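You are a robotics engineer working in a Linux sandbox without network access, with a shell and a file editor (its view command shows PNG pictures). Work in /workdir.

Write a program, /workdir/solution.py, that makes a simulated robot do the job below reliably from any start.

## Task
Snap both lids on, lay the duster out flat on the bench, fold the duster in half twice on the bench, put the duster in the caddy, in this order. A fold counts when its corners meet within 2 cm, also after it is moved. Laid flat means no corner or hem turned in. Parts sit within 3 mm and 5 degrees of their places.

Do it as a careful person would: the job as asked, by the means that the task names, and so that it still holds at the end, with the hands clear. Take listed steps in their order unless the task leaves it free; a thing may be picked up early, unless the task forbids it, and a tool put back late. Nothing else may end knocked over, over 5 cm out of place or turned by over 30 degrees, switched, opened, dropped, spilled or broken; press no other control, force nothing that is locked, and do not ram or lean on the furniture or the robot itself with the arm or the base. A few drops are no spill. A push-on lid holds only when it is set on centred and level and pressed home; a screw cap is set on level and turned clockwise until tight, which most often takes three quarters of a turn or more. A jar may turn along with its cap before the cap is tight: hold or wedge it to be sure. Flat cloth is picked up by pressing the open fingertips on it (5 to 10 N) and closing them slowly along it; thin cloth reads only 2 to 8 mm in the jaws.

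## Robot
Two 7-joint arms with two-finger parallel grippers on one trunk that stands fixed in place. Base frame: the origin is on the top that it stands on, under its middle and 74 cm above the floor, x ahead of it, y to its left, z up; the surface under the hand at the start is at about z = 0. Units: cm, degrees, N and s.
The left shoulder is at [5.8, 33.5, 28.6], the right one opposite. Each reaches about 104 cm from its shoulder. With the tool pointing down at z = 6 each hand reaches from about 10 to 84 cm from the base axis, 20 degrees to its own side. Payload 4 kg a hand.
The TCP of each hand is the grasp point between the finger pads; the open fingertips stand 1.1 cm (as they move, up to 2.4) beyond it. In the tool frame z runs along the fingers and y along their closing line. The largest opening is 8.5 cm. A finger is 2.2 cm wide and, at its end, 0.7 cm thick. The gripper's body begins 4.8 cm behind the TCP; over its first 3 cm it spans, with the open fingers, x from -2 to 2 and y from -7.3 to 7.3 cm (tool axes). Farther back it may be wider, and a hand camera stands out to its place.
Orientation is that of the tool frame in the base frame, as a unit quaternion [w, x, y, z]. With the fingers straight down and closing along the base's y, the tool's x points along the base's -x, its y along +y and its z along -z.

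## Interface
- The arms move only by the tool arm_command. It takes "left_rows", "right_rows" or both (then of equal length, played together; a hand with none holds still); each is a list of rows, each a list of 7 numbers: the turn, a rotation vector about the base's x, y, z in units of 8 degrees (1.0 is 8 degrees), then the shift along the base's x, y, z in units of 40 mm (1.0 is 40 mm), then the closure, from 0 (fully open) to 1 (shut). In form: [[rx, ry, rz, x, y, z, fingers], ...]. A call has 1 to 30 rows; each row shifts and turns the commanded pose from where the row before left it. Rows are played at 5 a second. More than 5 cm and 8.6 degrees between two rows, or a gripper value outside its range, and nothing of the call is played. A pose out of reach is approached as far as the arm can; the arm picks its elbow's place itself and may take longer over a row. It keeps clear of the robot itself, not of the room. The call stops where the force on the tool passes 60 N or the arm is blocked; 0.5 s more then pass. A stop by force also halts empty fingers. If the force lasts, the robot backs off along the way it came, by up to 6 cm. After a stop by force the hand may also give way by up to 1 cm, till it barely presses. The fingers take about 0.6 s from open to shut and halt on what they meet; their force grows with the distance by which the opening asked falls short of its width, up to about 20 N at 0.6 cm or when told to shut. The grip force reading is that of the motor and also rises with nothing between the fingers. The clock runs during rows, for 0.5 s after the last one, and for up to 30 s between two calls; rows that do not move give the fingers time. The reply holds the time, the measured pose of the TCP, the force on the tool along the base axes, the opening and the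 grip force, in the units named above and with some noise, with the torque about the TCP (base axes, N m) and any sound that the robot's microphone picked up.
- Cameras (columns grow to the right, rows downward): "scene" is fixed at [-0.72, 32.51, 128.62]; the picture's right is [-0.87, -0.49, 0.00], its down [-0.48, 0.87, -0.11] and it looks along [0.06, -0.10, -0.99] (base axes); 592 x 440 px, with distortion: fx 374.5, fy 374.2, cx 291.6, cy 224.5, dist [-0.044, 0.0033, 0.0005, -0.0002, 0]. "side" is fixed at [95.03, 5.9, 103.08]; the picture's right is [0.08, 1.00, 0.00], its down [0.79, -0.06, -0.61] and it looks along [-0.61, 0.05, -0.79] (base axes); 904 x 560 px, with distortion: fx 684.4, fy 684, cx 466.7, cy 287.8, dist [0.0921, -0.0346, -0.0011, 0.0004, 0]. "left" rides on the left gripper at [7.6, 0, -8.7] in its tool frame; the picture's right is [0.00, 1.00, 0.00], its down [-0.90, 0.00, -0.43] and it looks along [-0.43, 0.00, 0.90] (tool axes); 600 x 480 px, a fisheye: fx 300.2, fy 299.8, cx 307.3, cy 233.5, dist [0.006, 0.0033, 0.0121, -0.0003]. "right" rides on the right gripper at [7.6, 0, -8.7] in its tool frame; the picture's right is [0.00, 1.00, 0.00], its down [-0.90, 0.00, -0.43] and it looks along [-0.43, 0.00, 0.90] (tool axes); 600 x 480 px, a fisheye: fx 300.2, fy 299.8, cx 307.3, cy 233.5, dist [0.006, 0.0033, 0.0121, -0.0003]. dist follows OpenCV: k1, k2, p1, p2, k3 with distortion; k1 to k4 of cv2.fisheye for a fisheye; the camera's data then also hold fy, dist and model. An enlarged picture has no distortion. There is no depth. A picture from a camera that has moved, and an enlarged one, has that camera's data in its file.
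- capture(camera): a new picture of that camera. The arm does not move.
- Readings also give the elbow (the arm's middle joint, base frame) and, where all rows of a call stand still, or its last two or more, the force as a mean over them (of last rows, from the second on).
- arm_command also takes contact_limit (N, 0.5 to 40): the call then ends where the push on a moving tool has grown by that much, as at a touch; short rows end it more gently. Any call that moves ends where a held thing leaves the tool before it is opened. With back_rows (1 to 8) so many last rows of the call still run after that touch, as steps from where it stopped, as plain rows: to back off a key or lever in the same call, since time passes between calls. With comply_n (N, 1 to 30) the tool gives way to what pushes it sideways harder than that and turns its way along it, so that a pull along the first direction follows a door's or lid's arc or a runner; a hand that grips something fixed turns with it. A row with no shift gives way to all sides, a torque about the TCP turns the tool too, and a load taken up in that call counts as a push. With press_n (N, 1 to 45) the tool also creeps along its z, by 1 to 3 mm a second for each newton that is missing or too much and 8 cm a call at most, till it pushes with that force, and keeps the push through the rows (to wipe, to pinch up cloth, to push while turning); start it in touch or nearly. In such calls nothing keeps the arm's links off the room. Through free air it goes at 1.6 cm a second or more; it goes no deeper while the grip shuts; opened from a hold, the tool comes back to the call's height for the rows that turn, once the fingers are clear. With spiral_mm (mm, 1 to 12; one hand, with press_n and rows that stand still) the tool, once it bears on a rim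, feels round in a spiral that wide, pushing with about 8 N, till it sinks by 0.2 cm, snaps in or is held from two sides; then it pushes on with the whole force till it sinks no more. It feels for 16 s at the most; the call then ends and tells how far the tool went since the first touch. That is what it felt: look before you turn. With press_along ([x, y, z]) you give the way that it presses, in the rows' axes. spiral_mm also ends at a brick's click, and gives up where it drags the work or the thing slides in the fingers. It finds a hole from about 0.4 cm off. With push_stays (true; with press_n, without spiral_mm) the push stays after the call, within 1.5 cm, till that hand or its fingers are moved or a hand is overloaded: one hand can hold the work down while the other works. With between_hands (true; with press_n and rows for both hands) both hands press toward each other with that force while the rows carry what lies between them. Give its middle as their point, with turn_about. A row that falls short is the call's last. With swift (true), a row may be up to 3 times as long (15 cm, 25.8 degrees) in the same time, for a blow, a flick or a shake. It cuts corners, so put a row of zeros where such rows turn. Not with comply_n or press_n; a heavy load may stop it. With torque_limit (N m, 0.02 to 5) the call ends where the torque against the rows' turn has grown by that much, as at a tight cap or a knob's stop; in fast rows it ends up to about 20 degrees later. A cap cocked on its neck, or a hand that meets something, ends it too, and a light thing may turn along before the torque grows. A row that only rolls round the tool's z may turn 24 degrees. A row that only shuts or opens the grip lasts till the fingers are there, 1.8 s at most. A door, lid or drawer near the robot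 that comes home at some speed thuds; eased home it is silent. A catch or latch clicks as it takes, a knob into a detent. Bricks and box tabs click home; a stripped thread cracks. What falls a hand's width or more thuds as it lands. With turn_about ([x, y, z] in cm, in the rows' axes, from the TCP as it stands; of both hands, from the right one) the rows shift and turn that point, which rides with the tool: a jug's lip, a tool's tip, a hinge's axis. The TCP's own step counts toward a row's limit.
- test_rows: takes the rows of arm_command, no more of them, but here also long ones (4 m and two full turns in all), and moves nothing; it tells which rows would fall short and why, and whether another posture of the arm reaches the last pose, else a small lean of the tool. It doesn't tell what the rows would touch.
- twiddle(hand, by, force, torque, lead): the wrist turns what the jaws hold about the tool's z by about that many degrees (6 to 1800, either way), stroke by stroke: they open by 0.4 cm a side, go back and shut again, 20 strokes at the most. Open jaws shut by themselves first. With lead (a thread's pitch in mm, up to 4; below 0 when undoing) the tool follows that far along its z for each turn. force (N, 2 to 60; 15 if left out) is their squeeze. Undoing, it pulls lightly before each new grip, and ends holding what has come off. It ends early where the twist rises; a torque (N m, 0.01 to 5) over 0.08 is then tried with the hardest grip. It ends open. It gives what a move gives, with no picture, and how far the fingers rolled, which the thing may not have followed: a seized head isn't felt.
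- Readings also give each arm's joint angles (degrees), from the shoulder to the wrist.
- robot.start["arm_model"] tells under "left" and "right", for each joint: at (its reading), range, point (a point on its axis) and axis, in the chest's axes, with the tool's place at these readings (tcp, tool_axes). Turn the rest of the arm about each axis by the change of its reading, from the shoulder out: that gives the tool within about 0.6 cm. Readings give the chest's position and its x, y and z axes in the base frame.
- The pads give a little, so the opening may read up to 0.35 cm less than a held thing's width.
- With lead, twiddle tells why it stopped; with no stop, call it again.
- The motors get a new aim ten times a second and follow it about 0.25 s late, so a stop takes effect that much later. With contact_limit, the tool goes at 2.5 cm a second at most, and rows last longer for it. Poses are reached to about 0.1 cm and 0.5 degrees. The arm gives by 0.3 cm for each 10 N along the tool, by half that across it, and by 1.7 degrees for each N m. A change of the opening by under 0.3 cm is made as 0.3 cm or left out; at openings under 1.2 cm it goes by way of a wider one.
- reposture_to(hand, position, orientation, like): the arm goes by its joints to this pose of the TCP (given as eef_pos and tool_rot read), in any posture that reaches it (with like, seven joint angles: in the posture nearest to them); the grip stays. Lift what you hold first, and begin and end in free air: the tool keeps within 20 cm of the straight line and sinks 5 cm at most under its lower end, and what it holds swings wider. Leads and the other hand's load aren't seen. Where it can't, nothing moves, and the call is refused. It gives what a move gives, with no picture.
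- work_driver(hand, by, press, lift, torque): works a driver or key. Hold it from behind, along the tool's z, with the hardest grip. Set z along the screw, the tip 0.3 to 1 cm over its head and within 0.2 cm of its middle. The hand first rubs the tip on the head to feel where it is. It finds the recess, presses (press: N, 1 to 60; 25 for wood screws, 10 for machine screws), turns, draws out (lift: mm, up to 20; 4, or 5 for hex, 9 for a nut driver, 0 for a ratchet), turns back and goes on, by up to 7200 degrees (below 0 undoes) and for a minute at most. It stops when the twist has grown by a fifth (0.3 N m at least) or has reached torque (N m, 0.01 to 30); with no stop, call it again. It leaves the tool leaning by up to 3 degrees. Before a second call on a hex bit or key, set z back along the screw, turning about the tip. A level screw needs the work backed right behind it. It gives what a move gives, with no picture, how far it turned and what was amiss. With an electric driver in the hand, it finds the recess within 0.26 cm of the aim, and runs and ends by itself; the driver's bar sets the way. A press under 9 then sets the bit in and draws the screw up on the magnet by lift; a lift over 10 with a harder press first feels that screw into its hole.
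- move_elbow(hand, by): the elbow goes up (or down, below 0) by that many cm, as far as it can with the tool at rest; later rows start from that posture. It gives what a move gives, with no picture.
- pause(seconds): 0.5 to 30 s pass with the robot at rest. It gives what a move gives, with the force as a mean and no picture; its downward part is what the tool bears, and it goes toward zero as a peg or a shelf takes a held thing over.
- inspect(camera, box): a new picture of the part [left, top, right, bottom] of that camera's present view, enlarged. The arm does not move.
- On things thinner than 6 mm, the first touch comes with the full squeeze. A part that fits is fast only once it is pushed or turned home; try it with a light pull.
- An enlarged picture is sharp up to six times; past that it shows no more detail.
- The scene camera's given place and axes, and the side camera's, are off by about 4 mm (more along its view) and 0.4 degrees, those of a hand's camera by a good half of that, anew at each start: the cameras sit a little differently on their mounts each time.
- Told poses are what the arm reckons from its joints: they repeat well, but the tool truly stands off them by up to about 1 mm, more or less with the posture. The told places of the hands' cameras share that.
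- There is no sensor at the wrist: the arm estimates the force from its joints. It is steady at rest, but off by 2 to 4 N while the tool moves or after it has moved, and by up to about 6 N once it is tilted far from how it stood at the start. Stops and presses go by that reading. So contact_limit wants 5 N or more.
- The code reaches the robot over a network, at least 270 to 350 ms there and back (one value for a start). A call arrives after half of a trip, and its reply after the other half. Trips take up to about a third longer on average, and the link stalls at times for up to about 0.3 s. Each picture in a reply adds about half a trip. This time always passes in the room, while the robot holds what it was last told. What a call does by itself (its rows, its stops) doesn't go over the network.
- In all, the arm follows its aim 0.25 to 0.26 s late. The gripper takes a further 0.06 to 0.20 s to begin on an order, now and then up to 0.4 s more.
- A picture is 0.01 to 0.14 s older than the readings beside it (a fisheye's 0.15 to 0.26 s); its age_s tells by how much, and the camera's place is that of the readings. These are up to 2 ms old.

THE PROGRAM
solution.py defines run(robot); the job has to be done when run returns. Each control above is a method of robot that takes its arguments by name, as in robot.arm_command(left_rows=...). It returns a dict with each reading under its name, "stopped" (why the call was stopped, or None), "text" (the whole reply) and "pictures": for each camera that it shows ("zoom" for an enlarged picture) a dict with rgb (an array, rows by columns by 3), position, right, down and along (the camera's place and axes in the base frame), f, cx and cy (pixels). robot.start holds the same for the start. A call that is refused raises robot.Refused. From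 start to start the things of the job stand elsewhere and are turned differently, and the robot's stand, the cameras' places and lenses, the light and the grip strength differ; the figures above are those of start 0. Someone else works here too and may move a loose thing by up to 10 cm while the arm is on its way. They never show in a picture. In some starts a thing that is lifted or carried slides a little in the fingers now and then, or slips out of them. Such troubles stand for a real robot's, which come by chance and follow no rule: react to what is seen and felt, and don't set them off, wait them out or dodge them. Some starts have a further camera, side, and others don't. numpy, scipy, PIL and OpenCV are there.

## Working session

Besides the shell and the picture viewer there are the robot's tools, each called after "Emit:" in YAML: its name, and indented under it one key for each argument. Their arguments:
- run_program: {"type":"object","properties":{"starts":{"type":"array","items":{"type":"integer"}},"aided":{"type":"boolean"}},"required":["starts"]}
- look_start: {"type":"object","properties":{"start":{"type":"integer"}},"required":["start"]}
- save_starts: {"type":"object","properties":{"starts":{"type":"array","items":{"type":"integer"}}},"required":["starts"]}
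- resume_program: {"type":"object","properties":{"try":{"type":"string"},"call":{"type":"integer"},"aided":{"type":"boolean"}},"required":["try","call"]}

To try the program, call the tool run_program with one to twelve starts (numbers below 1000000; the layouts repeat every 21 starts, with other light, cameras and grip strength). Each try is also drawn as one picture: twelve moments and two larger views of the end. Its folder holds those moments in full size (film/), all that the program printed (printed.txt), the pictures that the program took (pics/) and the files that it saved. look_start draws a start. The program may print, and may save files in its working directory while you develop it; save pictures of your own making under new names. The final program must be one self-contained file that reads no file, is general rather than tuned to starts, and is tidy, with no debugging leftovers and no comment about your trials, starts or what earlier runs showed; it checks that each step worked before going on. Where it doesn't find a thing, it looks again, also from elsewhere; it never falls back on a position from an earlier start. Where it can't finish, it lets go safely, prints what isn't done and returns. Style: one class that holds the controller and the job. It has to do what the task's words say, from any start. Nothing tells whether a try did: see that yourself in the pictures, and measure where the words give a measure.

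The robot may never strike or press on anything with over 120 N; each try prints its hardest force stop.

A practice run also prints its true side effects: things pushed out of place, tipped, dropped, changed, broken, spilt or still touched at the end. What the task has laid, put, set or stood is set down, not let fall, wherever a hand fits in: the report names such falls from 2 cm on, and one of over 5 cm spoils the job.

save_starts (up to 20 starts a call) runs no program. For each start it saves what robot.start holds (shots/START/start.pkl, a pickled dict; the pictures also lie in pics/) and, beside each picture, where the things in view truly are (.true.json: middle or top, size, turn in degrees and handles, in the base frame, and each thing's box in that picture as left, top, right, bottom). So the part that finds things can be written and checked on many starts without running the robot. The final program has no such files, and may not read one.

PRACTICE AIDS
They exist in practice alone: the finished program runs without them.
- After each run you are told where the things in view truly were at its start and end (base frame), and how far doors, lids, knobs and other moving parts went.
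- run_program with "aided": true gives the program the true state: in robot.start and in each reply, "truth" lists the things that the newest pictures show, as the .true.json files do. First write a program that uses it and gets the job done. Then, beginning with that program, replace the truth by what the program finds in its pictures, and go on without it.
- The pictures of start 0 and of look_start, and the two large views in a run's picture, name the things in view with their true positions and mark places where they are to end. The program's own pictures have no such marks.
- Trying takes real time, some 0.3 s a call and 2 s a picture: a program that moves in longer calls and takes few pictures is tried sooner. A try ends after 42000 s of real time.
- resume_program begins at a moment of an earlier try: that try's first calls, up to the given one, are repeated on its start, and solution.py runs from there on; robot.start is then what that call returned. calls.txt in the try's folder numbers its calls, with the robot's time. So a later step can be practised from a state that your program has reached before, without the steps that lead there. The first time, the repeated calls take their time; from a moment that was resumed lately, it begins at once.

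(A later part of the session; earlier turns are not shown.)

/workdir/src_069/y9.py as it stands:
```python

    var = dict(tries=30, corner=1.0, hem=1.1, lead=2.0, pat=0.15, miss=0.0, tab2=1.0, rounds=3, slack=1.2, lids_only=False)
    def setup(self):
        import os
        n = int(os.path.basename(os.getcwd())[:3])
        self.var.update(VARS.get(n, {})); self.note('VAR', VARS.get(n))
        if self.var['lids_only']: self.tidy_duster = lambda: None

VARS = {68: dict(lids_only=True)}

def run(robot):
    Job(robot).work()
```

```bash
cd /workdir; grep -h "leant" runs/072_start4[47]/log.txt | cut -c1-300; grep -A1 -B1 -h "^SHAPE .* area 99" runs/072_start47/log.txt | grep -E "DUSTER|SHAPE" | cut -c1-200 | tail -16; ls runs/072_start47/v*hem.png | tail -9 | tr '\n' ' '; python3 - <<'EOF'
import cv2, glob, numpy as np
F = sorted(glob.glob('/workdir/runs/072_start47/v*hem.png'), key=lambda f: int(f.split('/v')[1].split('_')[0]))[-6:]
I = [cv2.imread(f)[40:, 80:420] for f in F]
cv2.imwrite('/workdir/v/m.png', cv2.resize(np.vstack([np.hstack(I[:3]), np.hstack(I[3:])]), None, fx=1.3, fy=1.3, interpolation=cv2.INTER_CUBIC))
EOF
```

```text
  . t=345.4 (652s) L [25.6, 29.0, 3.0] y-90 l18 F[2, 0, 1] w0.2 g14.3 R [24.7, 2.4, 2.9] y-270 l26 F[-1, -1, 1] w0.2 g20.8 the right forearm leant on something, up to 7 N
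  . t=350.9 (662s) L [22.1, 29.5, 3.1] y-90 l21 F[3, -1, 4] w4.52 g0.2 R [21.7, 2.5, 2.6] y-270 l6 F[-2, -1, 5] w4.49 g0.7 the right forearm leant on something, up to 4 N
  . t=1489.0 (2923s) L [25.8, 28.7, 3.0] y-90 l16 F[1, 0, 3] w0.2 g28.2 R [24.9, 2.2, 3.0] y-270 l23 F[0, 0, 8] w0.2 g28.8 the right forearm leant on something, up to 16 N
DUSTER look own [[53.8, 33.3, 0.1], [53.7, 3.0, 0.9], [23.6, 0.3, 0.1], [22.7, 31.2, 0.9]] open 1.0 top 0.9 sides 30.3 30.2 30.9 31.2 diag 44.7 41.9
SHAPE 26 area 997 faults 1.26 0.87 misses 0 t 1131.6
DUSTER look own [[23.5, 31.3, 0.1], [25.9, 1.5, 0.1], [55.7, 0.1, 0.5], [54.9, 31.2, 0.1]] open 1.0 top 0.7 sides 29.9 29.8 31.1 31.4 diag 44.8 41.5
SHAPE 27 area 993 faults 1.25 0.88 misses 0 t 1194.3
DUSTER look own [[55.0, 31.4, 0.1], [53.6, 1.3, 0.9], [23.6, 0.1, 0.2], [23.6, 31.3, 0.7]] open 1.0 top 0.9 sides 30.1 30.0 31.2 31.4 diag 44.3 42.4
SHAPE 31 area 993 faults 1.13 0.8 misses 0 t 1389.2
DUSTER look own [[23.7, 31.3, 0.1], [25.7, 1.3, 0.1], [55.7, 0.2, 0.4], [55.5, 31.5, 0.1]] open 1.0 top 0.6 sides 30.1 30.0 31.3 31.8 diag 44.6 42.4
SHAPE 32 area 998 faults 1.16 0.78 misses 0 t 1444.6
DUSTER look own [[54.4, 32.4, 0.1], [53.5, 2.0, 0.9], [23.6, 0.0, 0.1], [23.0, 31.0, 0.9]] open 1.0 top 0.9 sides 30.4 30.0 31.0 31.4 diag 44.7 42.1
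SHAPE 33 area 991 faults 1.18 0.82 misses 0 t 1505.3
DUSTER look own [[23.7, 31.3, 0.2], [25.8, 1.4, 0.1], [55.7, 0.4, 0.5], [55.5, 31.8, 0.1]] open 1.0 top 0.5 sides 30.0 29.9 31.4 31.8 diag 44.5 42.5
SHAPE 34 area 999 faults 1.17 0.84 misses 0 t 1563.4
DUSTER look own [[53.7, 32.9, 0.1], [53.3, 2.7, 0.8], [23.4, 0.1, 0.3], [22.4, 30.7, 0.9]] open 0.99 top 0.9 sides 30.2 30.0 30.6 31.4 diag 44.7 41.7
SHAPE 38 area 993 faults 1.26 0.86 misses 0 t 1763.5
DUSTER look own [[22.1, 32.1, 0.1], [24.2, 2.6, 0.1], [54.5, 1.4, 0.3], [53.7, 32.7, 0.1]] open 1.0 top 0.8 sides 29.6 30.3 31.3 31.6 diag 44.6 42.1
SHAPE 39 area 996 faults 1.18 0.83 misses 0 t 1819.9
runs/072_start47/v39_hem.png runs/072_start47/v42_hem.png runs/072_start47/v48_hem.png runs/072_start47/v51_hem.png runs/072_start47/v54_hem.png runs/072_start47/v57_hem.png runs/072_start47/v63_hem.png runs/072_start47/v66_hem.png runs/072_start47/v69_hem.png 
```

View /workdir/v/m.png

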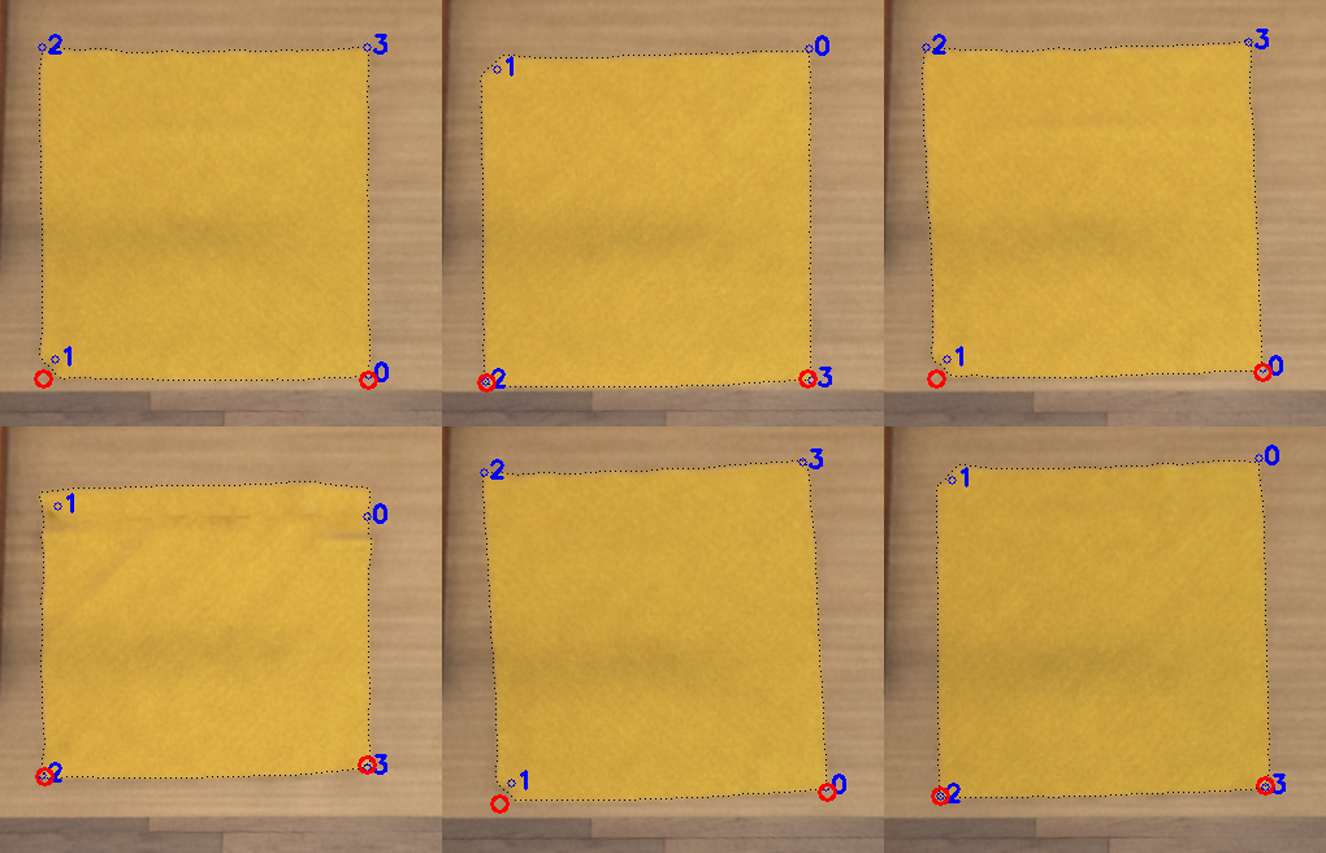

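```bash
cd /workdir; cat > ms.py <<'EOF'
import cv2, glob, sys, numpy as np
d, a, b = sys.argv[1], int(sys.argv[2]), int(sys.argv[3])
F = [f for f in sorted(glob.glob(f'/workdir/runs/{d}/v*.png'), key=lambda f: int(f.split('/v')[1].split('_')[0])) if 'corner' not in f][a:b]
I = []
for f in F:
    im = cv2.resize(cv2.imread(f), (300, 203), interpolation=cv2.INTER_AREA); cv2.putText(im, f.split('/')[-1][1:-4], (200, 195), 0, 0.5, (255, 255, 255), 1); I.append(im)
while len(I) % 5: I.append(0 * I[0])
cv2.imwrite('/workdir/v/m.png', np.vstack([np.hstack(I[k:k + 5]) for k in range(0, len(I), 5)]))
EOF
python3 ms.py 072_start52 0 25; cp v/m.png v/m2.png; python3 ms.py 072_start60 0 20
```

```text
(no output)
```

View /workdir/v/m2.png

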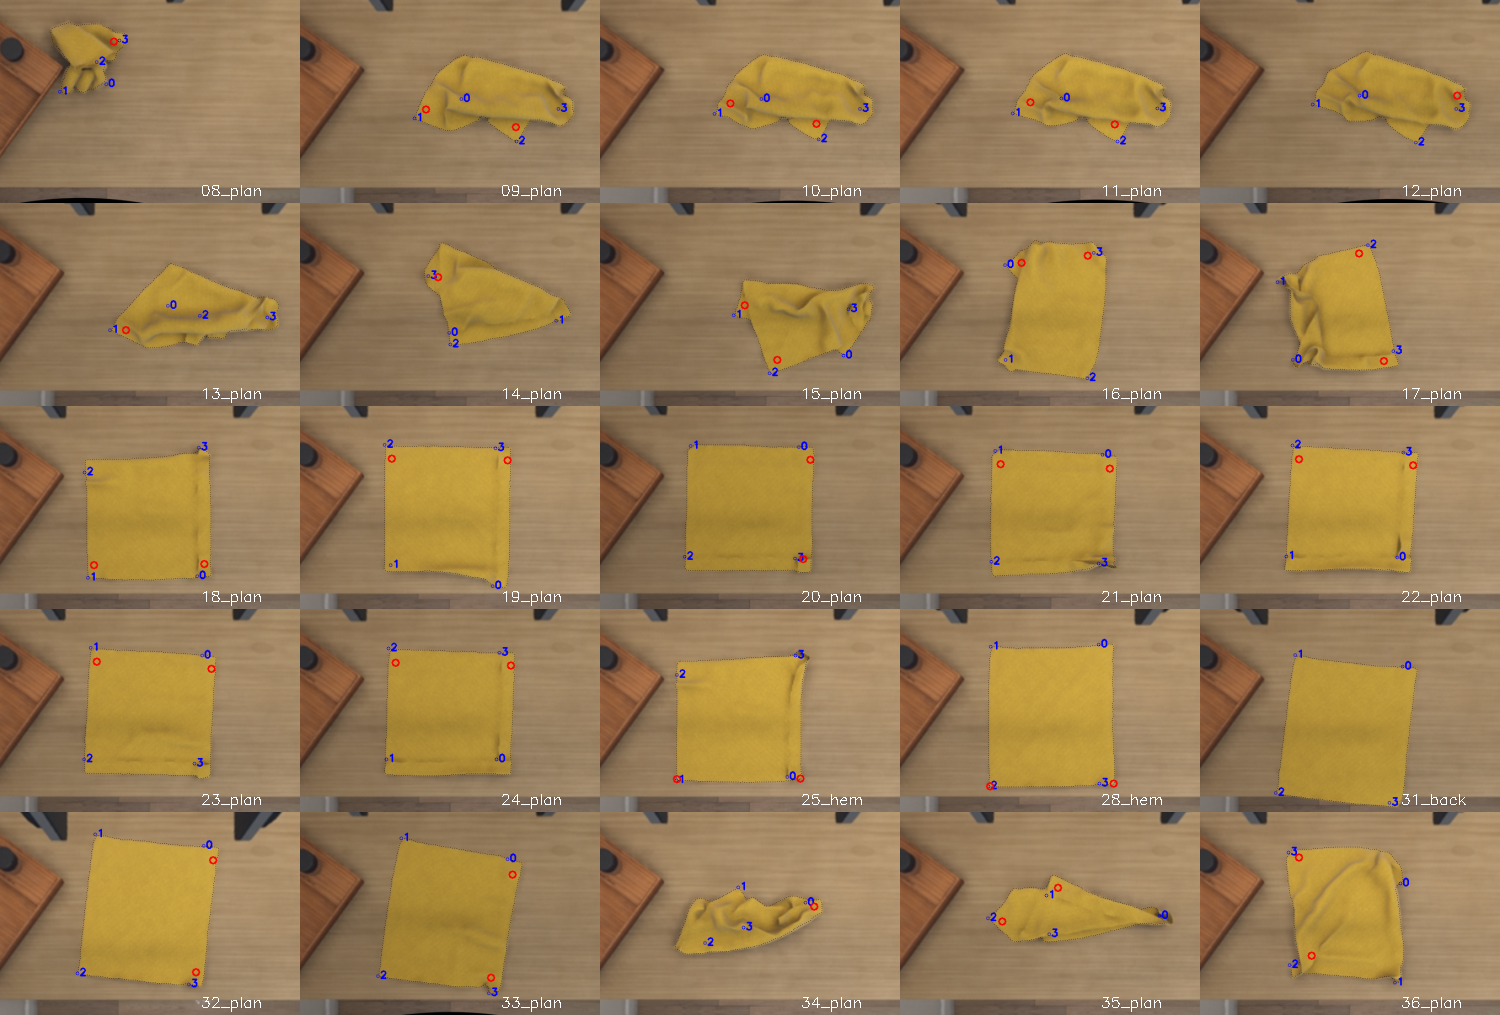

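View /workdir/v/m.png

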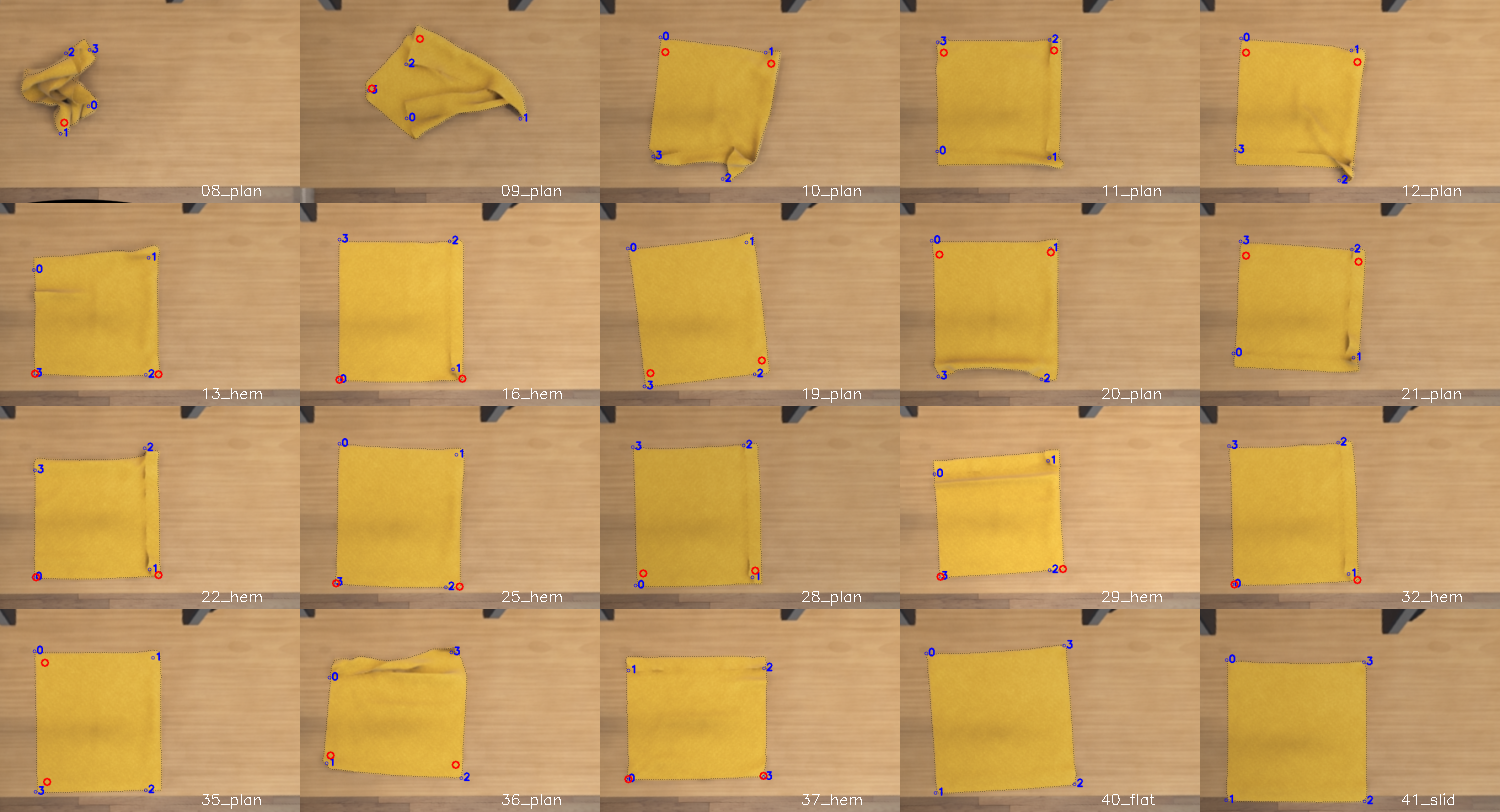

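```bash
cd /workdir; ls; wc -l src/*.py; cat mk.sh; cat src/y9.py
```

```text
__pycache__
an1.py
base.py
e1.py
e2.py
e3.py
f4.sh
f6.sh
fake.py
fe.py
fl.sh
ld.py
lg.sh
ll.py
mk.sh
mont.py
ms.py
o10.py
o11.py
o12.py
o13.py
o14.py
o15.py
o16.py
o17.py
o18.py
o19.py
o20.py
o21.py
o4.py
o5.py
o5t.py
o6.py
o7.py
o8.py
o9.py
off1.py
off2.py
off3.py
pics
runs
shots
sm.sh
solution.py
src
src_069
src_old1
src_old2
start0
summ.py
t.py
t2.py
v
vw.py
   137 src/caddy.py
   198 src/cloth.py
   107 src/dev.py
   381 src/edge.py
   170 src/head.py
   213 src/lids.py
   264 src/motion.py
   204 src/shape.py
    54 src/top.py
    23 src/y1.py
    37 src/y10.py
    50 src/y2.py
    48 src/y3.py
    46 src/y4.py
    38 src/y5.py
    37 src/y6.py
    38 src/y7.py
    16 src/y8.py
    12 src/y9.py
  2073 total
#!/bin/bash
cd /workdir/src; cat head.py shape.py caddy.py motion.py dev.py "$@" > ../solution.py; python3 -m py_compile ../solution.py; date

    var = dict(tries=40, corner=1.0, hem=1.1, lead=2.0, pat=0.15, miss=0.0, tab2=1.0, rounds=3, slack=1.2, lids_only=False)
    def setup(self):
        import os
        n = int(os.path.basename(os.getcwd())[:3])
        self.var.update(VARS.get(n, {})); self.note('VAR', VARS.get(n))
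        if self.var['lids_only']: self.tidy_duster = lambda: None

VARS = {68: dict(lids_only=True)}

def run(robot):
    Job(robot).work()
```

```bash
cd /workdir; cat src/top.py; cat src/edge.py
```

```text
    # ------------------------------------------------------------------ the job

    def tidy_duster(self):
        """Spread the duster, fold it twice and put it in the caddy; where a step comes out badly, begin again."""
        near = np.array([36.0, 4.0])
        for rounds_left in range(self.var['rounds'] - 1, -1, -1):
            slack = self.var['slack'] if rounds_left else 3.0
            self.to_do = STEPS[1:]
            outline = self.spread(near)
            for layers in (1, 2):
                self.to_do = STEPS[1 + layers:]
                outline = self.fold(outline, layers)
                self.note('CHECK', layers, None if outline is None else round(fold_fault(outline, 2 * layers), 2))  #DEV
                if outline is None or fold_fault(outline, 2 * layers) > slack:
                    break
            else:
                self.to_do = STEPS[4:]
                outline = self.stow(outline)
                self.note('CHECK stow', None if outline is None else (round(fold_fault(outline, 4), 2), self.in_tray(outline), side_lengths(fit_quad(outline)).round(1)))  #DEV
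                if outline is not None and self.in_tray(outline) and fold_fault(outline, 4) < slack:
                    return
            near = self.outline.mean(axis=0)
        raise RuntimeError('the duster does not keep its folds')

    def in_tray(self, outline):
        return (np.abs(in_caddy(self.caddy, outline) - TRAY_MIDDLE) < TRAY_SIZE / 2 + 0.5).all()

    def withdraw(self):
        """Set down what is still in the fingers, and take the hands clear."""
        if self.holds('right') and self.opening('right') > LID_RADIUS:
            self.set_lid_down()
        elif any(map(self.holds, HANDS)):
            self.put_down()
        self.move(self.raised(), {hand: self.park(hand) for hand in HANDS})

    def work(self):
        """Do the whole job, and tell what of it is not done."""
        self.setup()  #DEV
        self.to_do = STEPS
        try:
            self.survey()
            self.close_tins()
            self.tidy_duster()
            self.to_do = STEPS[:1]
            self.close_tins()
            print('The job is done.')
        except (RuntimeError, self.robot.Refused) as error:
            print(f'Stopped: {error}. Not done: {"; ".join(self.to_do)}.')
        try:
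            self.withdraw()
        except self.robot.Refused as error:
            print(f'The hands could not be taken clear: {error}')
        self.note('DONE', self.reading['clock'])  #DEV

    # ------------------------------------------------------------------ working at the bench's edge

    def bring_out(self, end, axis, length, width, overhang):
        """Slide the duster till one end of it, which faces along an axis, juts so far over the bench's edge."""
        middle = end - length / 2 * axis
        goal = np.array([self.front_edge + overhang - length / 2, self.free_y(width)])
        if width > 0.7 * SIDE:
            row = end - (4.5 if goal[0] > middle[0] - 0.5 else length - 4.5) * axis
            spots = {hand: row + SIGN[hand] * (width / 2 - 5.0) * left_of(axis) for hand in HANDS}
        elif length > 0.7 * SIDE:
            spots = {hand: middle + SIGN[hand] * (length / 2 - 3.3) * axis for hand in HANDS}
        else:
            spots = {'left': middle}
        spots = {hand: np.minimum(spot, [self.front_edge - 2.2, np.inf]) for hand, spot in spots.items()}
        return self.slide(spots, middle, goal, -bearing(axis), bearing(axis), 1.2 - length * width / SIDE ** 2 / 2)

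    def scoop_legs(self, ys, layers, yaws=(-90.0, 90.0)):
        """Legs that bring one finger of each hand {hand: y} up under cloth that juts over the edge, and shut on it; or None."""
        sine, cosine = np.sin(np.radians(SCOOP_PITCH)), np.cos(np.radians(SCOOP_PITCH))
        yaws = {hand: self.yaw_for(hand, [self.front_edge, ys[hand]], yaw) for hand, yaw in zip(HANDS, yaws)}
        top = 0.7 + LAYER * layers
        stages = [(3.5, 3.5, FULL_OPENING), (3.5, -2.6, FULL_OPENING), (0.3, -2.6, FULL_OPENING), (0.45, -1.4, 6.5),
                  (0.15, -0.2, 4.5), (-0.25, top - 0.45, 3.0), (-0.6, top, 1.8), (-0.65, top, 0.9), (-0.7, top, 0.0)]
        legs = []
        for out, height, opening in stages:
            x = self.front_edge + out - opening / 2 * cosine + 0.5 * sine
            aims = self.tip_poses({hand: (np.array([x, ys[hand]]), yaws[hand]) for hand in HANDS}, height - 0.75 * sine, opening,
                                  {hand: tilt_of(legs[-1][hand]) for hand in HANDS} if legs else None, (SCOOP_PITCH, 0.0))
            if aims is None:
                return None
            legs.append({**aims, 'step': 1.5, 'rows': 3})
        return legs

    def scoop(self, legs, thickest=FULL_OPENING):
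        """Take cloth by its faces, along scoop_legs. True if each hand holds it, and no lump of it; else they have let go."""
        if legs is None:
            return False
        if self.filming:  #DEV
            for k, leg in enumerate(legs[:-1]):  #DEV
                self.move(leg)  #DEV
                if k in (2, 4, 6): self.du(f'stage{k}'); [self.peek(f'sc{k}{h[0]}', self.position(h) + [1.5, 0, -1], 5.0, h) for h in HANDS]  #DEV
            legs, full = legs[-1:], legs  #DEV
        shut = self.move(*legs, {'rows': 4})
        if self.filming: legs = full; [self.peek(f'sc9{h[0]}', self.position(h) + [0, 0, -1], 5.0, h) for h in HANDS]  #DEV
        self.du('shut'); self.note('PINCH scoop', 0, [self.opening(h) for h in HANDS], [round(tilt_of(self.aim[h])) for h in HANDS])  #DEV
        if shut and all(0.1 < self.opening(hand) < thickest for hand in HANDS):
            return True
        self.move(*legs[::-1])
        return False

    def corner_seen(self, hand, guess, far, height):
        """Where the near or far corner on a hand's side lies, as that hand's camera shows it from close by."""
        view = self.picture(hand)
        mask, _ = cloth_mask(view, height)
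        corner = guess if mask is None else corner_of(mask, guess, np.array([1 if far else -1, SIGN[hand]]))
        self.dump(view, 'corner', [corner], low=guess - 10, high=guess + 10, outline=None if mask is None else outline_of(mask))  #DEV
        return corner

    def take_end(self, fars, layers, thickest=FULL_OPENING):
        """Take the end that juts over the edge by its corners, which lie about at fars. Gives the ys of the grips, or None."""
        legs = self.scoop_legs({hand: fars[hand][1] - SIGN[hand] * INSET for hand in HANDS}, layers)
        if legs is None or not self.move(*self.approach(legs[0]), {'rows': 1}):
            self.note('NOTE no scoop', legs is None)  #DEV
            return None
        fars = {hand: self.corner_seen(hand, fars[hand], True, 0.0) for hand in HANDS}
        self.note('NOTE far', [fars[h].round(1).tolist() for h in HANDS])  #DEV
        ys = {hand: fars[hand][1] - SIGN[hand] * INSET for hand in HANDS}
        return ys if self.scoop(self.scoop_legs(ys, layers), thickest) else None

    def held_at(self, spots, height, pitch, step):
        """A leg that brings the shut fingertips to spots at a height, with the wrists pitched toward +x; or None."""
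        aims = self.tip_poses({hand: (spots[hand], self.aim[hand][3]) for hand in HANDS}, height, 0.0, None, (pitch, 0.0), 1.0)
        return aims and {**aims, 'step': step}

    def letting_go(self, places, way, top, wide):
        """Legs that let go of cloth held by its faces, so that its end lies down along a way at the height top; or None.

        The trailing finger irons that end forward and pats it flat, while the leading one draws out from under it.
        """
        stages = ((-0.3, 1.6, 0.5, 10.0), (0.6, 1.8, 0.4, 0.0), (1.7, 2.0, 0.35, -6.0), (1.7, wide, 0.35, -6.0),
                  (1.7, wide, -self.var['pat'], -6.0), (1.7, wide, 7.0, -6.0))
        legs = []
        for ironed, opening, clearance, pitch in stages:
            moved = {hand: (xy + (ironed + opening / 2) * way, yaw) for hand, (xy, yaw) in places.items()}
            legs.append(self.tip_poses(moved, top + clearance, opening, None, pitch * way, 1.0))
        if None in legs:
            return None
        return [*({**leg, 'step': 0.6, 'rows': 3} for leg in legs[:-1]), {'rows': 8}, {**legs[-1], 'step': 1.0}]

    def let_go(self, spots, layers):
        """Lay cloth that is held by its faces down at spots, with its end toward the robot, and let go."""
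        legs = self.letting_go({hand: (spots[hand], self.aim[hand][3]) for hand in HANDS}, heading(180), LAYER * layers, 4.5)
        if not self.carry(HANDS, [legs and self.held_at(spots, 0.3 + LAYER * layers, -20.0, 0.6), {'rows': 2}]):
            return False
        self.du('held'); self.film('held')  #DEV
        self.move(*legs[:-1]); self.note('NOTE pat', [round(self.force(h)[2]) for h in HANDS], [self.aim[h][4:6].round().tolist() for h in HANDS]); legs = legs[-1:]  #DEV
        done = self.move(*legs)
        self.du('off')  #DEV
        return done

    def draw_in(self, span, hang):
        """Hang the duster out beyond the bench's edge and draw it in over that edge, which lays it smooth.

        Gives the spots, just ahead of the hands, at which all of it will lie on the bench; or None.
        """
        def spots(out):
            return {hand: np.array([self.front_edge + out, self.free_y(SIDE) + SIGN[hand] * span / 2]) for hand in HANDS}

        stages = ((1.5, hang + 2.0, 0.0, 2.5), (1.5, 0.45 * hang, 0.0, 2.5), (-1.0 - 0.45 * hang, 2.5, -10.0, 2.0), (1.0 - hang, 1.5, -15.0, 2.0))
        legs = [self.held_at(spots(out), *stage) for out, *stage in stages]
        return spots(-2.2 - hang) if self.carry(HANDS, [legs[0], {'rows': 12}, *legs[1:]]) else None

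    # ------------------------------------------------------------------ spreading

    def pinch_plan(self, spots, ridge, front, final, lay):
        """A plan to pinch a ridge up at spots {hand: xy}, carry the cloth and lay it down; or None.

        In the air the line from the right hand to the left turns to the bearing final, and the ridge into that line.
        """
        points = list(spots.values())
        span = distance(points[0], points[-1])
        line = bearing(spots['left'] - spots['right']) if span else ridge
        turn, twist = wrap(final - line, 360 if span else 180), wrap(ridge - line, 180)
        yaws = {}
        for hand, spot in spots.items():
            goal = lay['end'] + SIGN[hand] * span / 2 * heading(final)
            shift = (self.azimuth(hand, goal) - self.azimuth(hand, spot) - turn + twist) / 2
            yaws[hand] = self.yaw_for(hand, spot, line + twist + 90 * (1 + SIGN[hand]), 360 if 0 < span < 21 else 180, shift - 180)
        grounds = [self.ground(spot) for spot in points]
        arms = [np.linspace(self.shoulder[hand][:2], spot, 30) for hand, spot in spots.items()]
        gap = np.linalg.norm(arms[0][:, None] - arms[-1][None], axis=2).min()
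        if None in grounds or gap < 0.3 * span:
            return None
        low = self.tip_poses({hand: (spots[hand], yaws[hand]) for hand in spots}, max(grounds) + 0.8, PINCH)
        if low is None:
            return None
        plan = {'low': low, 'yaws': yaws, 'line': line, 'turn': turn, 'swing': turn - twist, 'span': max(0.0, span - 0.3),
                'front': front, 'cost': low['cost'] + 0.5 * abs(twist) + 30 * (1 - gap / span if span else 0)}
        return self.routed(plan, middle_of(points) - front * PINCH / 2, lay)

    def drag_plan(self, outline, tip, caution):
        """A plan to hang the duster from one tip and draw it out along the bench, so that a corner trails."""
        end = np.array([38.0, min(self.free_y(SIDE) + 26, 50.0)])
        lay = {'end': end, 'way': heading(90), 'hang': 36.0, 'brush': 5.0, 'floor': 0.3}
        plans = []
        for ridge in bearing(tip['inward']) + np.array([0, 45, 90, 135]):
            spots = {'left': pinch_spot(outline, tip['point'], ridge, PINCH, caution)}
            plans += [self.pinch_plan(spots, ridge, np.zeros(2), ridge + turn, lay) for turn in (0, 45)]
        return self.best_of(plans)

    def hang_plan(self, outline, ends, caution):
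        """A plan to hang the duster from two points, between which its outline runs anticlockwise."""
        end = np.array([self.front_edge - 7.0, self.free_y(SIDE)])
        lay = {'end': end, 'way': heading(0), 'hang': SIDE - 4.5, 'brush': 5.0, 'floor': 0.25}
        line, plans = bearing(ends[1] - ends[0]), []
        for twist in (0, 45, -45, 90):
            spots = [pinch_spot(outline, point, line + twist, PINCH, caution) for point in ends]
            ridge = bearing(spots[1] - spots[0])
            front = heading(ridge - 90) * (twist == 0)
            if distance(*spots) > 12 + abs(twist) / 30:
                plans += [self.pinch_plan(dict(zip(HANDS, both)), ridge + twist, front, 90.0, lay) for both in (spots, spots[::-1])]
        return self.best_of(plans)

    def lay_out(self, plan):
        """With the duster pinched by a plan: lift it, pull it taut and lay it down. Gives how it was laid, or None."""
        hands, lay, legs = list(plan['yaws']), plan['lay'], plan['legs']
        if not self.carry(hands, plan['lift']):
            return None
        if len(hands) == 2:
            span = self.pull_taut(plan)
            if SIDE - 6.0 < span < SIDE - 0.5 and all(map(self.holds, HANDS)):
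                spots = self.draw_in(span, SIDE - 2.5)
                if spots is None or not self.carry(HANDS, [self.held_at(spots, 0.25, 0.0, 1.2)]):
                    return None
                self.release(HANDS, np.zeros(2))
                return {'way': heading(180), 'hands': 2}
            legs = self.laying(plan, span, **{**lay, 'end': lay['end'] + [0.0, max(0.0, span / 2 - SIDE / 2)]}) or legs
        if not self.carry(hands, [{'rows': 5}, *legs]):
            return None
        self.release(hands, lay['way'] * (len(hands) == 2))
        return {'way': lay['way'], 'hands': len(hands)}

    def lay_by_hem(self, ends):
        """Take the hem that faces the bench's edge by its faces, and lay the duster afresh. Gives how it was laid, or None."""
        width, axis = distance(*ends), -left_of(unit(ends[1] - ends[0]))
        if not self.bring_out(middle_of(ends), axis, SIDE - 4.0, width, OVERHANG):
            return None
        ys = self.take_end({hand: np.array([self.front_edge + OVERHANG, self.free_y(width) + SIGN[hand] * width / 2]) for hand in HANDS}, 1)
        if ys is None:
            return None
        lifted = self.held_at({hand: np.array([self.front_edge - 1.0, ys[hand]]) for hand in HANDS}, 6.0, 15.0, 2.0)
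        spots = self.carry(HANDS, [lifted]) and self.draw_in(SIDE - 2 * INSET - 0.3, SIDE - TAB)
        return {'way': heading(180), 'hands': 2} if spots and self.let_go(spots, 1) else None

    def draw_back(self, outline):
        """Slide a duster that hangs over the bench's edge farther onto the bench."""
        inner = outline + 4.5 * np.array([unit(outline.mean(axis=0) - point) for point in outline])
        spots = {hand: inner[np.argmax(inner @ [-1.0, 0.6 * SIGN[hand]])] for hand in HANDS}
        if distance(*spots.values()) < 19.0:
            spots = {'left': inner[np.argmin(inner[:, 0])]}
        middle = middle_of(spots.values())
        self.slide(spots, middle, middle - [np.clip(middle[0] - 24.0, 3.0, 10.0), 0.0], 0.0, 0.0)

    def spread(self, near):
        """Work the duster flat: hang it from ever better points of a hem, till it is held by two corners."""
        laid, misses, barren, by_hem, drawn = None, 0, 0, 0, False
        for attempt in range(self.var['tries']):
            self.outline = outline = self.see_cloth(near)
            near, area = outline.mean(axis=0), area_of(outline)
            corner, hem = flat_faults(outline)
            self.du('look'); self.note('SHAPE', attempt, 'area', round(area), 'faults', round(corner, 2), round(hem, 2), 'misses', misses, 't', self.reading['clock'])  #DEV
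            jutting = outline[:, 0].max() > self.front_edge - 0.2
            if corner < self.var['corner'] and hem < self.var['hem'] and not jutting and caddy_gap(self.caddy, outline) > 0.8:
                self.dump(self.seen, 'flat', outline=outline)  #DEV
                return outline
            drawn = jutting and not drawn
            if drawn:
                self.note('NOTE draw back'); self.dump(self.seen, 'back', outline=outline)  #DEV
                self.draw_back(outline)
                continue
            ends = front_hem(outline, laid) if by_hem < 2 + 2 * nearly_flat(outline) else None
            if ends is not None:
                self.note('NOTE by hem'); self.dump(self.seen, 'hem', ends, outline=outline)  #DEV
                laid, by_hem, near = self.lay_by_hem(ends), by_hem + 1, np.array([39.0, self.free_y(SIDE)])
                continue
            barren = 0 if area > 0.7 * SIDE ** 2 else barren + 1
            caution, hang = 0.6 * (misses % 3), misses < 3 and (barren % 6 or not barren)
            plans = itertools.chain((self.hang_plan(outline, ends, caution) for ends in hold_points(outline, laid) if hang),
                                    (self.drag_plan(outline, tip, caution) for tip in drag_tips(outline, laid, misses)))
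            plan = next(filter(None, plans), None)
            if plan is None:
                raise RuntimeError('the duster lies out of reach')
            hands = list(plan['yaws'])
            if not self.pinch(plan) or min(map(self.opening, hands)) < 0.15:
                self.move({**{hand: self.shifted(hand, z=-1.5) for hand in hands}, 'step': 1.0})
                self.release(hands, plan['front'])
                misses += 1
                continue
            laid, misses, by_hem = self.lay_out(plan), 0, 0
            near = np.array([38.0, self.free_y(SIDE) + 6 * (len(hands) == 1)])
        raise RuntimeError('the duster is not spread out flat')

    # ------------------------------------------------------------------ folding and stowing

    def square_up(self, outline, layers, facing, farther):
        """Bring the end of the duster that faces about this way out over the edge; gives its corners then, or None.

        The short, twice folded duster is stiffer and can jut out more.
        """
        length, width = SIDE / (1 + (layers == 4)), SIDE / (1 + (layers > 1))
        overhang = OVERHANG + 0.6 * (layers == 4) + farther
        for _ in range(3):
            quad = fit_quad(outline)
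            middles = (quad + np.roll(quad, -1, 0)) / 2
            end, back = max(zip(middles, np.roll(middles, 2, 0)),
                            key=lambda pair: unit(pair[0] - pair[1]) @ facing - 0.3 * abs(distance(*pair) - length))
            axis = unit(end - back)
            if end[0] > self.front_edge - 1.3:
                end = back + max(length - 0.2, distance(end, back)) * axis
            if abs(end[0] - self.front_edge - overhang) + abs(axis[1]) * width / 2 < 0.9 and end[1] > self.free_y(width) - 1.5:
                return quad
            if not self.bring_out(end, axis, length, width, overhang):
                return None
            self.outline = outline = self.see_cloth(np.array([self.front_edge - length / 2, self.free_y(width)]), LAYER * (layers + 1))
            self.du('slid'); self.dump(self.seen, 'slid', outline=outline); self.note('SIDES slid', fit_quad(outline).round(1).tolist())  #DEV
            facing = heading(0)
        return None

    def fold_over(self, ys, nears, layers):
        """With the far end in the hands at ys: lay its corners on the near ones. True if that was done.

        Layers cling once they touch, so the crease has to be in its place while the upper one still hangs.
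        """
        stages = ((1.3, 2.0, 20.0), (4.5, 6.5, 0.0), (8.5, 11.0, -30.0), (12.0, 11.5, -30.0), (16.0, 11.5, -15.0))
        rise = [self.held_at({hand: np.array([self.front_edge - inward, ys[hand]]) for hand in HANDS}, height, pitch, 1.2)
                for inward, height, pitch in stages]
        if not self.carry(HANDS, [*rise, {'rows': 2}]):
            return False
        self.du('top'); self.film('top')  #DEV
        ends, tabs = {}, []
        for hand in HANDS:
            near = self.corner_seen(hand, nears[hand], False, LAYER * layers)
            tabs.append(np.clip(SIDE - (self.front_edge - 0.3 - near[0]), 1.0, 4.0) + self.var['tab2'] * (layers - 1))
            ends[hand] = near + [tabs[-1], -SIGN[hand] * INSET]
            self.note('NOTE near', near.round(1), 'tab', round(tabs[-1], 1))  #DEV
        heights = (SIDE / 2 - 0.5 - np.mean(tabs), 9.0, 6.0, 3.0)
        fall = [self.held_at({hand: ends[hand] + [max(height - self.var['lead'], 0.4 * height), 0.0] for hand in HANDS}, height, -25.0, 0.9)
                for height in heights]
        return self.carry(HANDS, fall) and self.let_go(ends, 2 * layers)

    def fold(self, outline, layers):
        """Fold the duster, which lies in so many layers, in half. Gives its outline then, or None if that failed."""
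        for thickest, farther in itertools.product((0.65, FULL_OPENING), (0.0, 1.0)):
            quad = self.square_up(outline, layers, heading(10), farther)
            if quad is None:
                return None
            quad = quad[np.argsort(quad[:, 0])]
            nears, fars = (dict(zip(HANDS, pair[np.argsort(-pair[:, 1])])) for pair in (quad[:2], quad[2:]))
            ys = self.take_end(fars, layers, thickest)
            if ys and not self.fold_over(ys, nears, layers):
                return None
            self.outline = outline = self.see_cloth(np.array([35.0 if ys else 42.0, quad[:, 1].mean()]), LAYER * (2 * layers + 1))
            if ys:
                self.dump(self.seen, f'fold{layers}', outline=outline); self.gaps(f'fold{layers}', heading(180)); self.note('SIDES', side_lengths(fit_quad(outline)).round(1))  #DEV
                return outline
        return None

    def tray_lays(self, side, askew):
        """Ways to lay the folded duster in the tray, toward one of its sides, that leave the fingers room to let go."""
        half, hang, turn = SIDE / 4 + 0.3, SIDE / 2 - TAB, 90 * side + askew
        taken = np.array([[-half, half], [-half, -half], [half, half], [half, -half], [hang - 2.3, 7.0], [hang - 2.3, -7.0]])
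        taken = taken @ [heading(turn), heading(turn + 90)]
        low, high = -TRAY_SIZE / 2 - taken.min(axis=0), TRAY_SIZE / 2 - taken.max(axis=0)
        way = heading(self.caddy[2] + turn)
        for shares in sorted(itertools.product((0.0, -0.35, 0.35), repeat=2), key=np.linalg.norm) if (low < high).all() else ():
            middle = from_caddy(self.caddy, TRAY_MIDDLE + (low + high) / 2 + (high - low) * shares)
            yield {'end': middle + (hang - SIDE / 4) * way, 'way': way, 'hang': hang, 'brush': 1.0,
                   'floor': TRAY_FLOOR + 0.8, 'pitch': 20.0, 'pace': 1.2}

    def stow_plan(self, scoop, ys, lay, cost):
        """A plan to take the folded duster along scoop legs, at ys, and lay it in the tray; or None."""
        span, turn = ys['left'] - ys['right'], wrap(bearing(lay['way']), 180)
        plan = {'low': scoop[0], 'scoop': scoop, 'yaws': {hand: scoop[-1][hand][3] for hand in HANDS},
                'line': 90.0, 'turn': turn, 'swing': turn, 'span': span, 'cost': cost + 0.1 * abs(turn)}
        places = {hand: self.eased(hand, lay['end'] + SIGN[hand] * span / 2 * heading(90 + turn), yaw + turn)
                  for hand, yaw in plan['yaws'].items()}
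        plan['off'] = self.letting_go(places, lay['way'], TRAY_FLOOR + 4 * LAYER, 3.0)
        return plan['off'] and self.routed(plan, np.array([self.front_edge - 1.0, middle_of(ys.values())]), lay, LIDS_TOP - 1.5)

    def stow_plans(self, ys, yaws):
        """Plans, the cheapest first, to take the folded duster at ys with hands turned by yaws, and lay it in the tray."""
        scoop, plans = self.scoop_legs(ys, 4, yaws), []
        for side, askew in itertools.product(range(4) if scoop else (), range(-24, 25, 8)):
            tried = (self.stow_plan(scoop, ys, lay, 0.5 * abs(askew) + 6 * (side % 2) + 2 * rank)
                     for rank, lay in enumerate(self.tray_lays(side, askew)))
            plans += itertools.islice(filter(None, tried), 2)
        return sorted(plans, key=lambda plan: plan['cost'])

    def ready_to_stow(self, ys):
        """Bring the hands before the folded duster, turned so that they can also lay it in the tray. Gives the plan for that."""
        for dearest, yaws in itertools.product((55.0, np.inf), ((-90.0, 90.0), (90.0, 90.0), (-90.0, -90.0))):
            plans = [plan for plan in self.stow_plans(ys, yaws) if plan['cost'] < dearest]
            self.note('STOW', yaws, len(plans))  #DEV
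            if not plans or not self.move(*self.approach(plans[0]['low'])):
                continue
            for hand in HANDS:
                self.raise_elbow(hand)
            for plan in plans:
                if self.can_move(*plan['scoop'], *plan['lift'], *plan['legs'], *plan['off']):
                    self.note('PLAN cost', round(plan['cost']), 'turn', round(plan['turn']), 'way', round(bearing(plan['lay']['way'])), 'least', round(self.least, 1))  #DEV
                    return plan
            self.move(self.raised(), {hand: self.park(hand) for hand in HANDS})
        raise RuntimeError('the caddy is out of reach')

    def stow(self, outline):
        """Carry the folded duster into the caddy. Gives its outline then, or None if that failed."""
        self.see_caddy()
        for facing, farther in ((180, 0.0), (0, 1.0), (0, 0.0), (0, 1.0)):
            quad = self.square_up(outline, 4, heading(facing), farther)
            if quad is None:
                return None
            low, high = np.sort(quad[np.argsort(quad[:, 0])[2:], 1])
            plan = self.ready_to_stow({'left': high - INSET, 'right': low + INSET})
            if self.scoop(plan['scoop']):
                if not self.carry(HANDS, [*plan['lift'], {'rows': 5}]):
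                    return None
                self.gaps('hang', plan['lay']['way']); self.film('hang')  #DEV
                if caddy_gone(self.picture('right'), self.caddy, 90.0):
                    self.note('NOTE Caddy gone at hang')  #DEV
                    self.put_down()
                    return None
                if not self.carry(HANDS, [*plan['legs'], {'rows': 2}]):
                    return None
                self.gaps('laid', plan['lay']['way'])  #DEV
                self.move(*plan['off'])
                self.outline = outline = self.see_cloth(from_caddy(self.caddy, TRAY_MIDDLE), TRAY_FLOOR + 5 * LAYER)
                self.gaps('stow', plan['lay']['way']); self.dump(self.seen, 'stow', low=(14, -56), high=(60, 12), outline=outline)  #DEV
                return outline
            self.outline = outline = self.see_cloth(np.array([48.0, (low + high) / 2]), 5 * LAYER)
        return None
```

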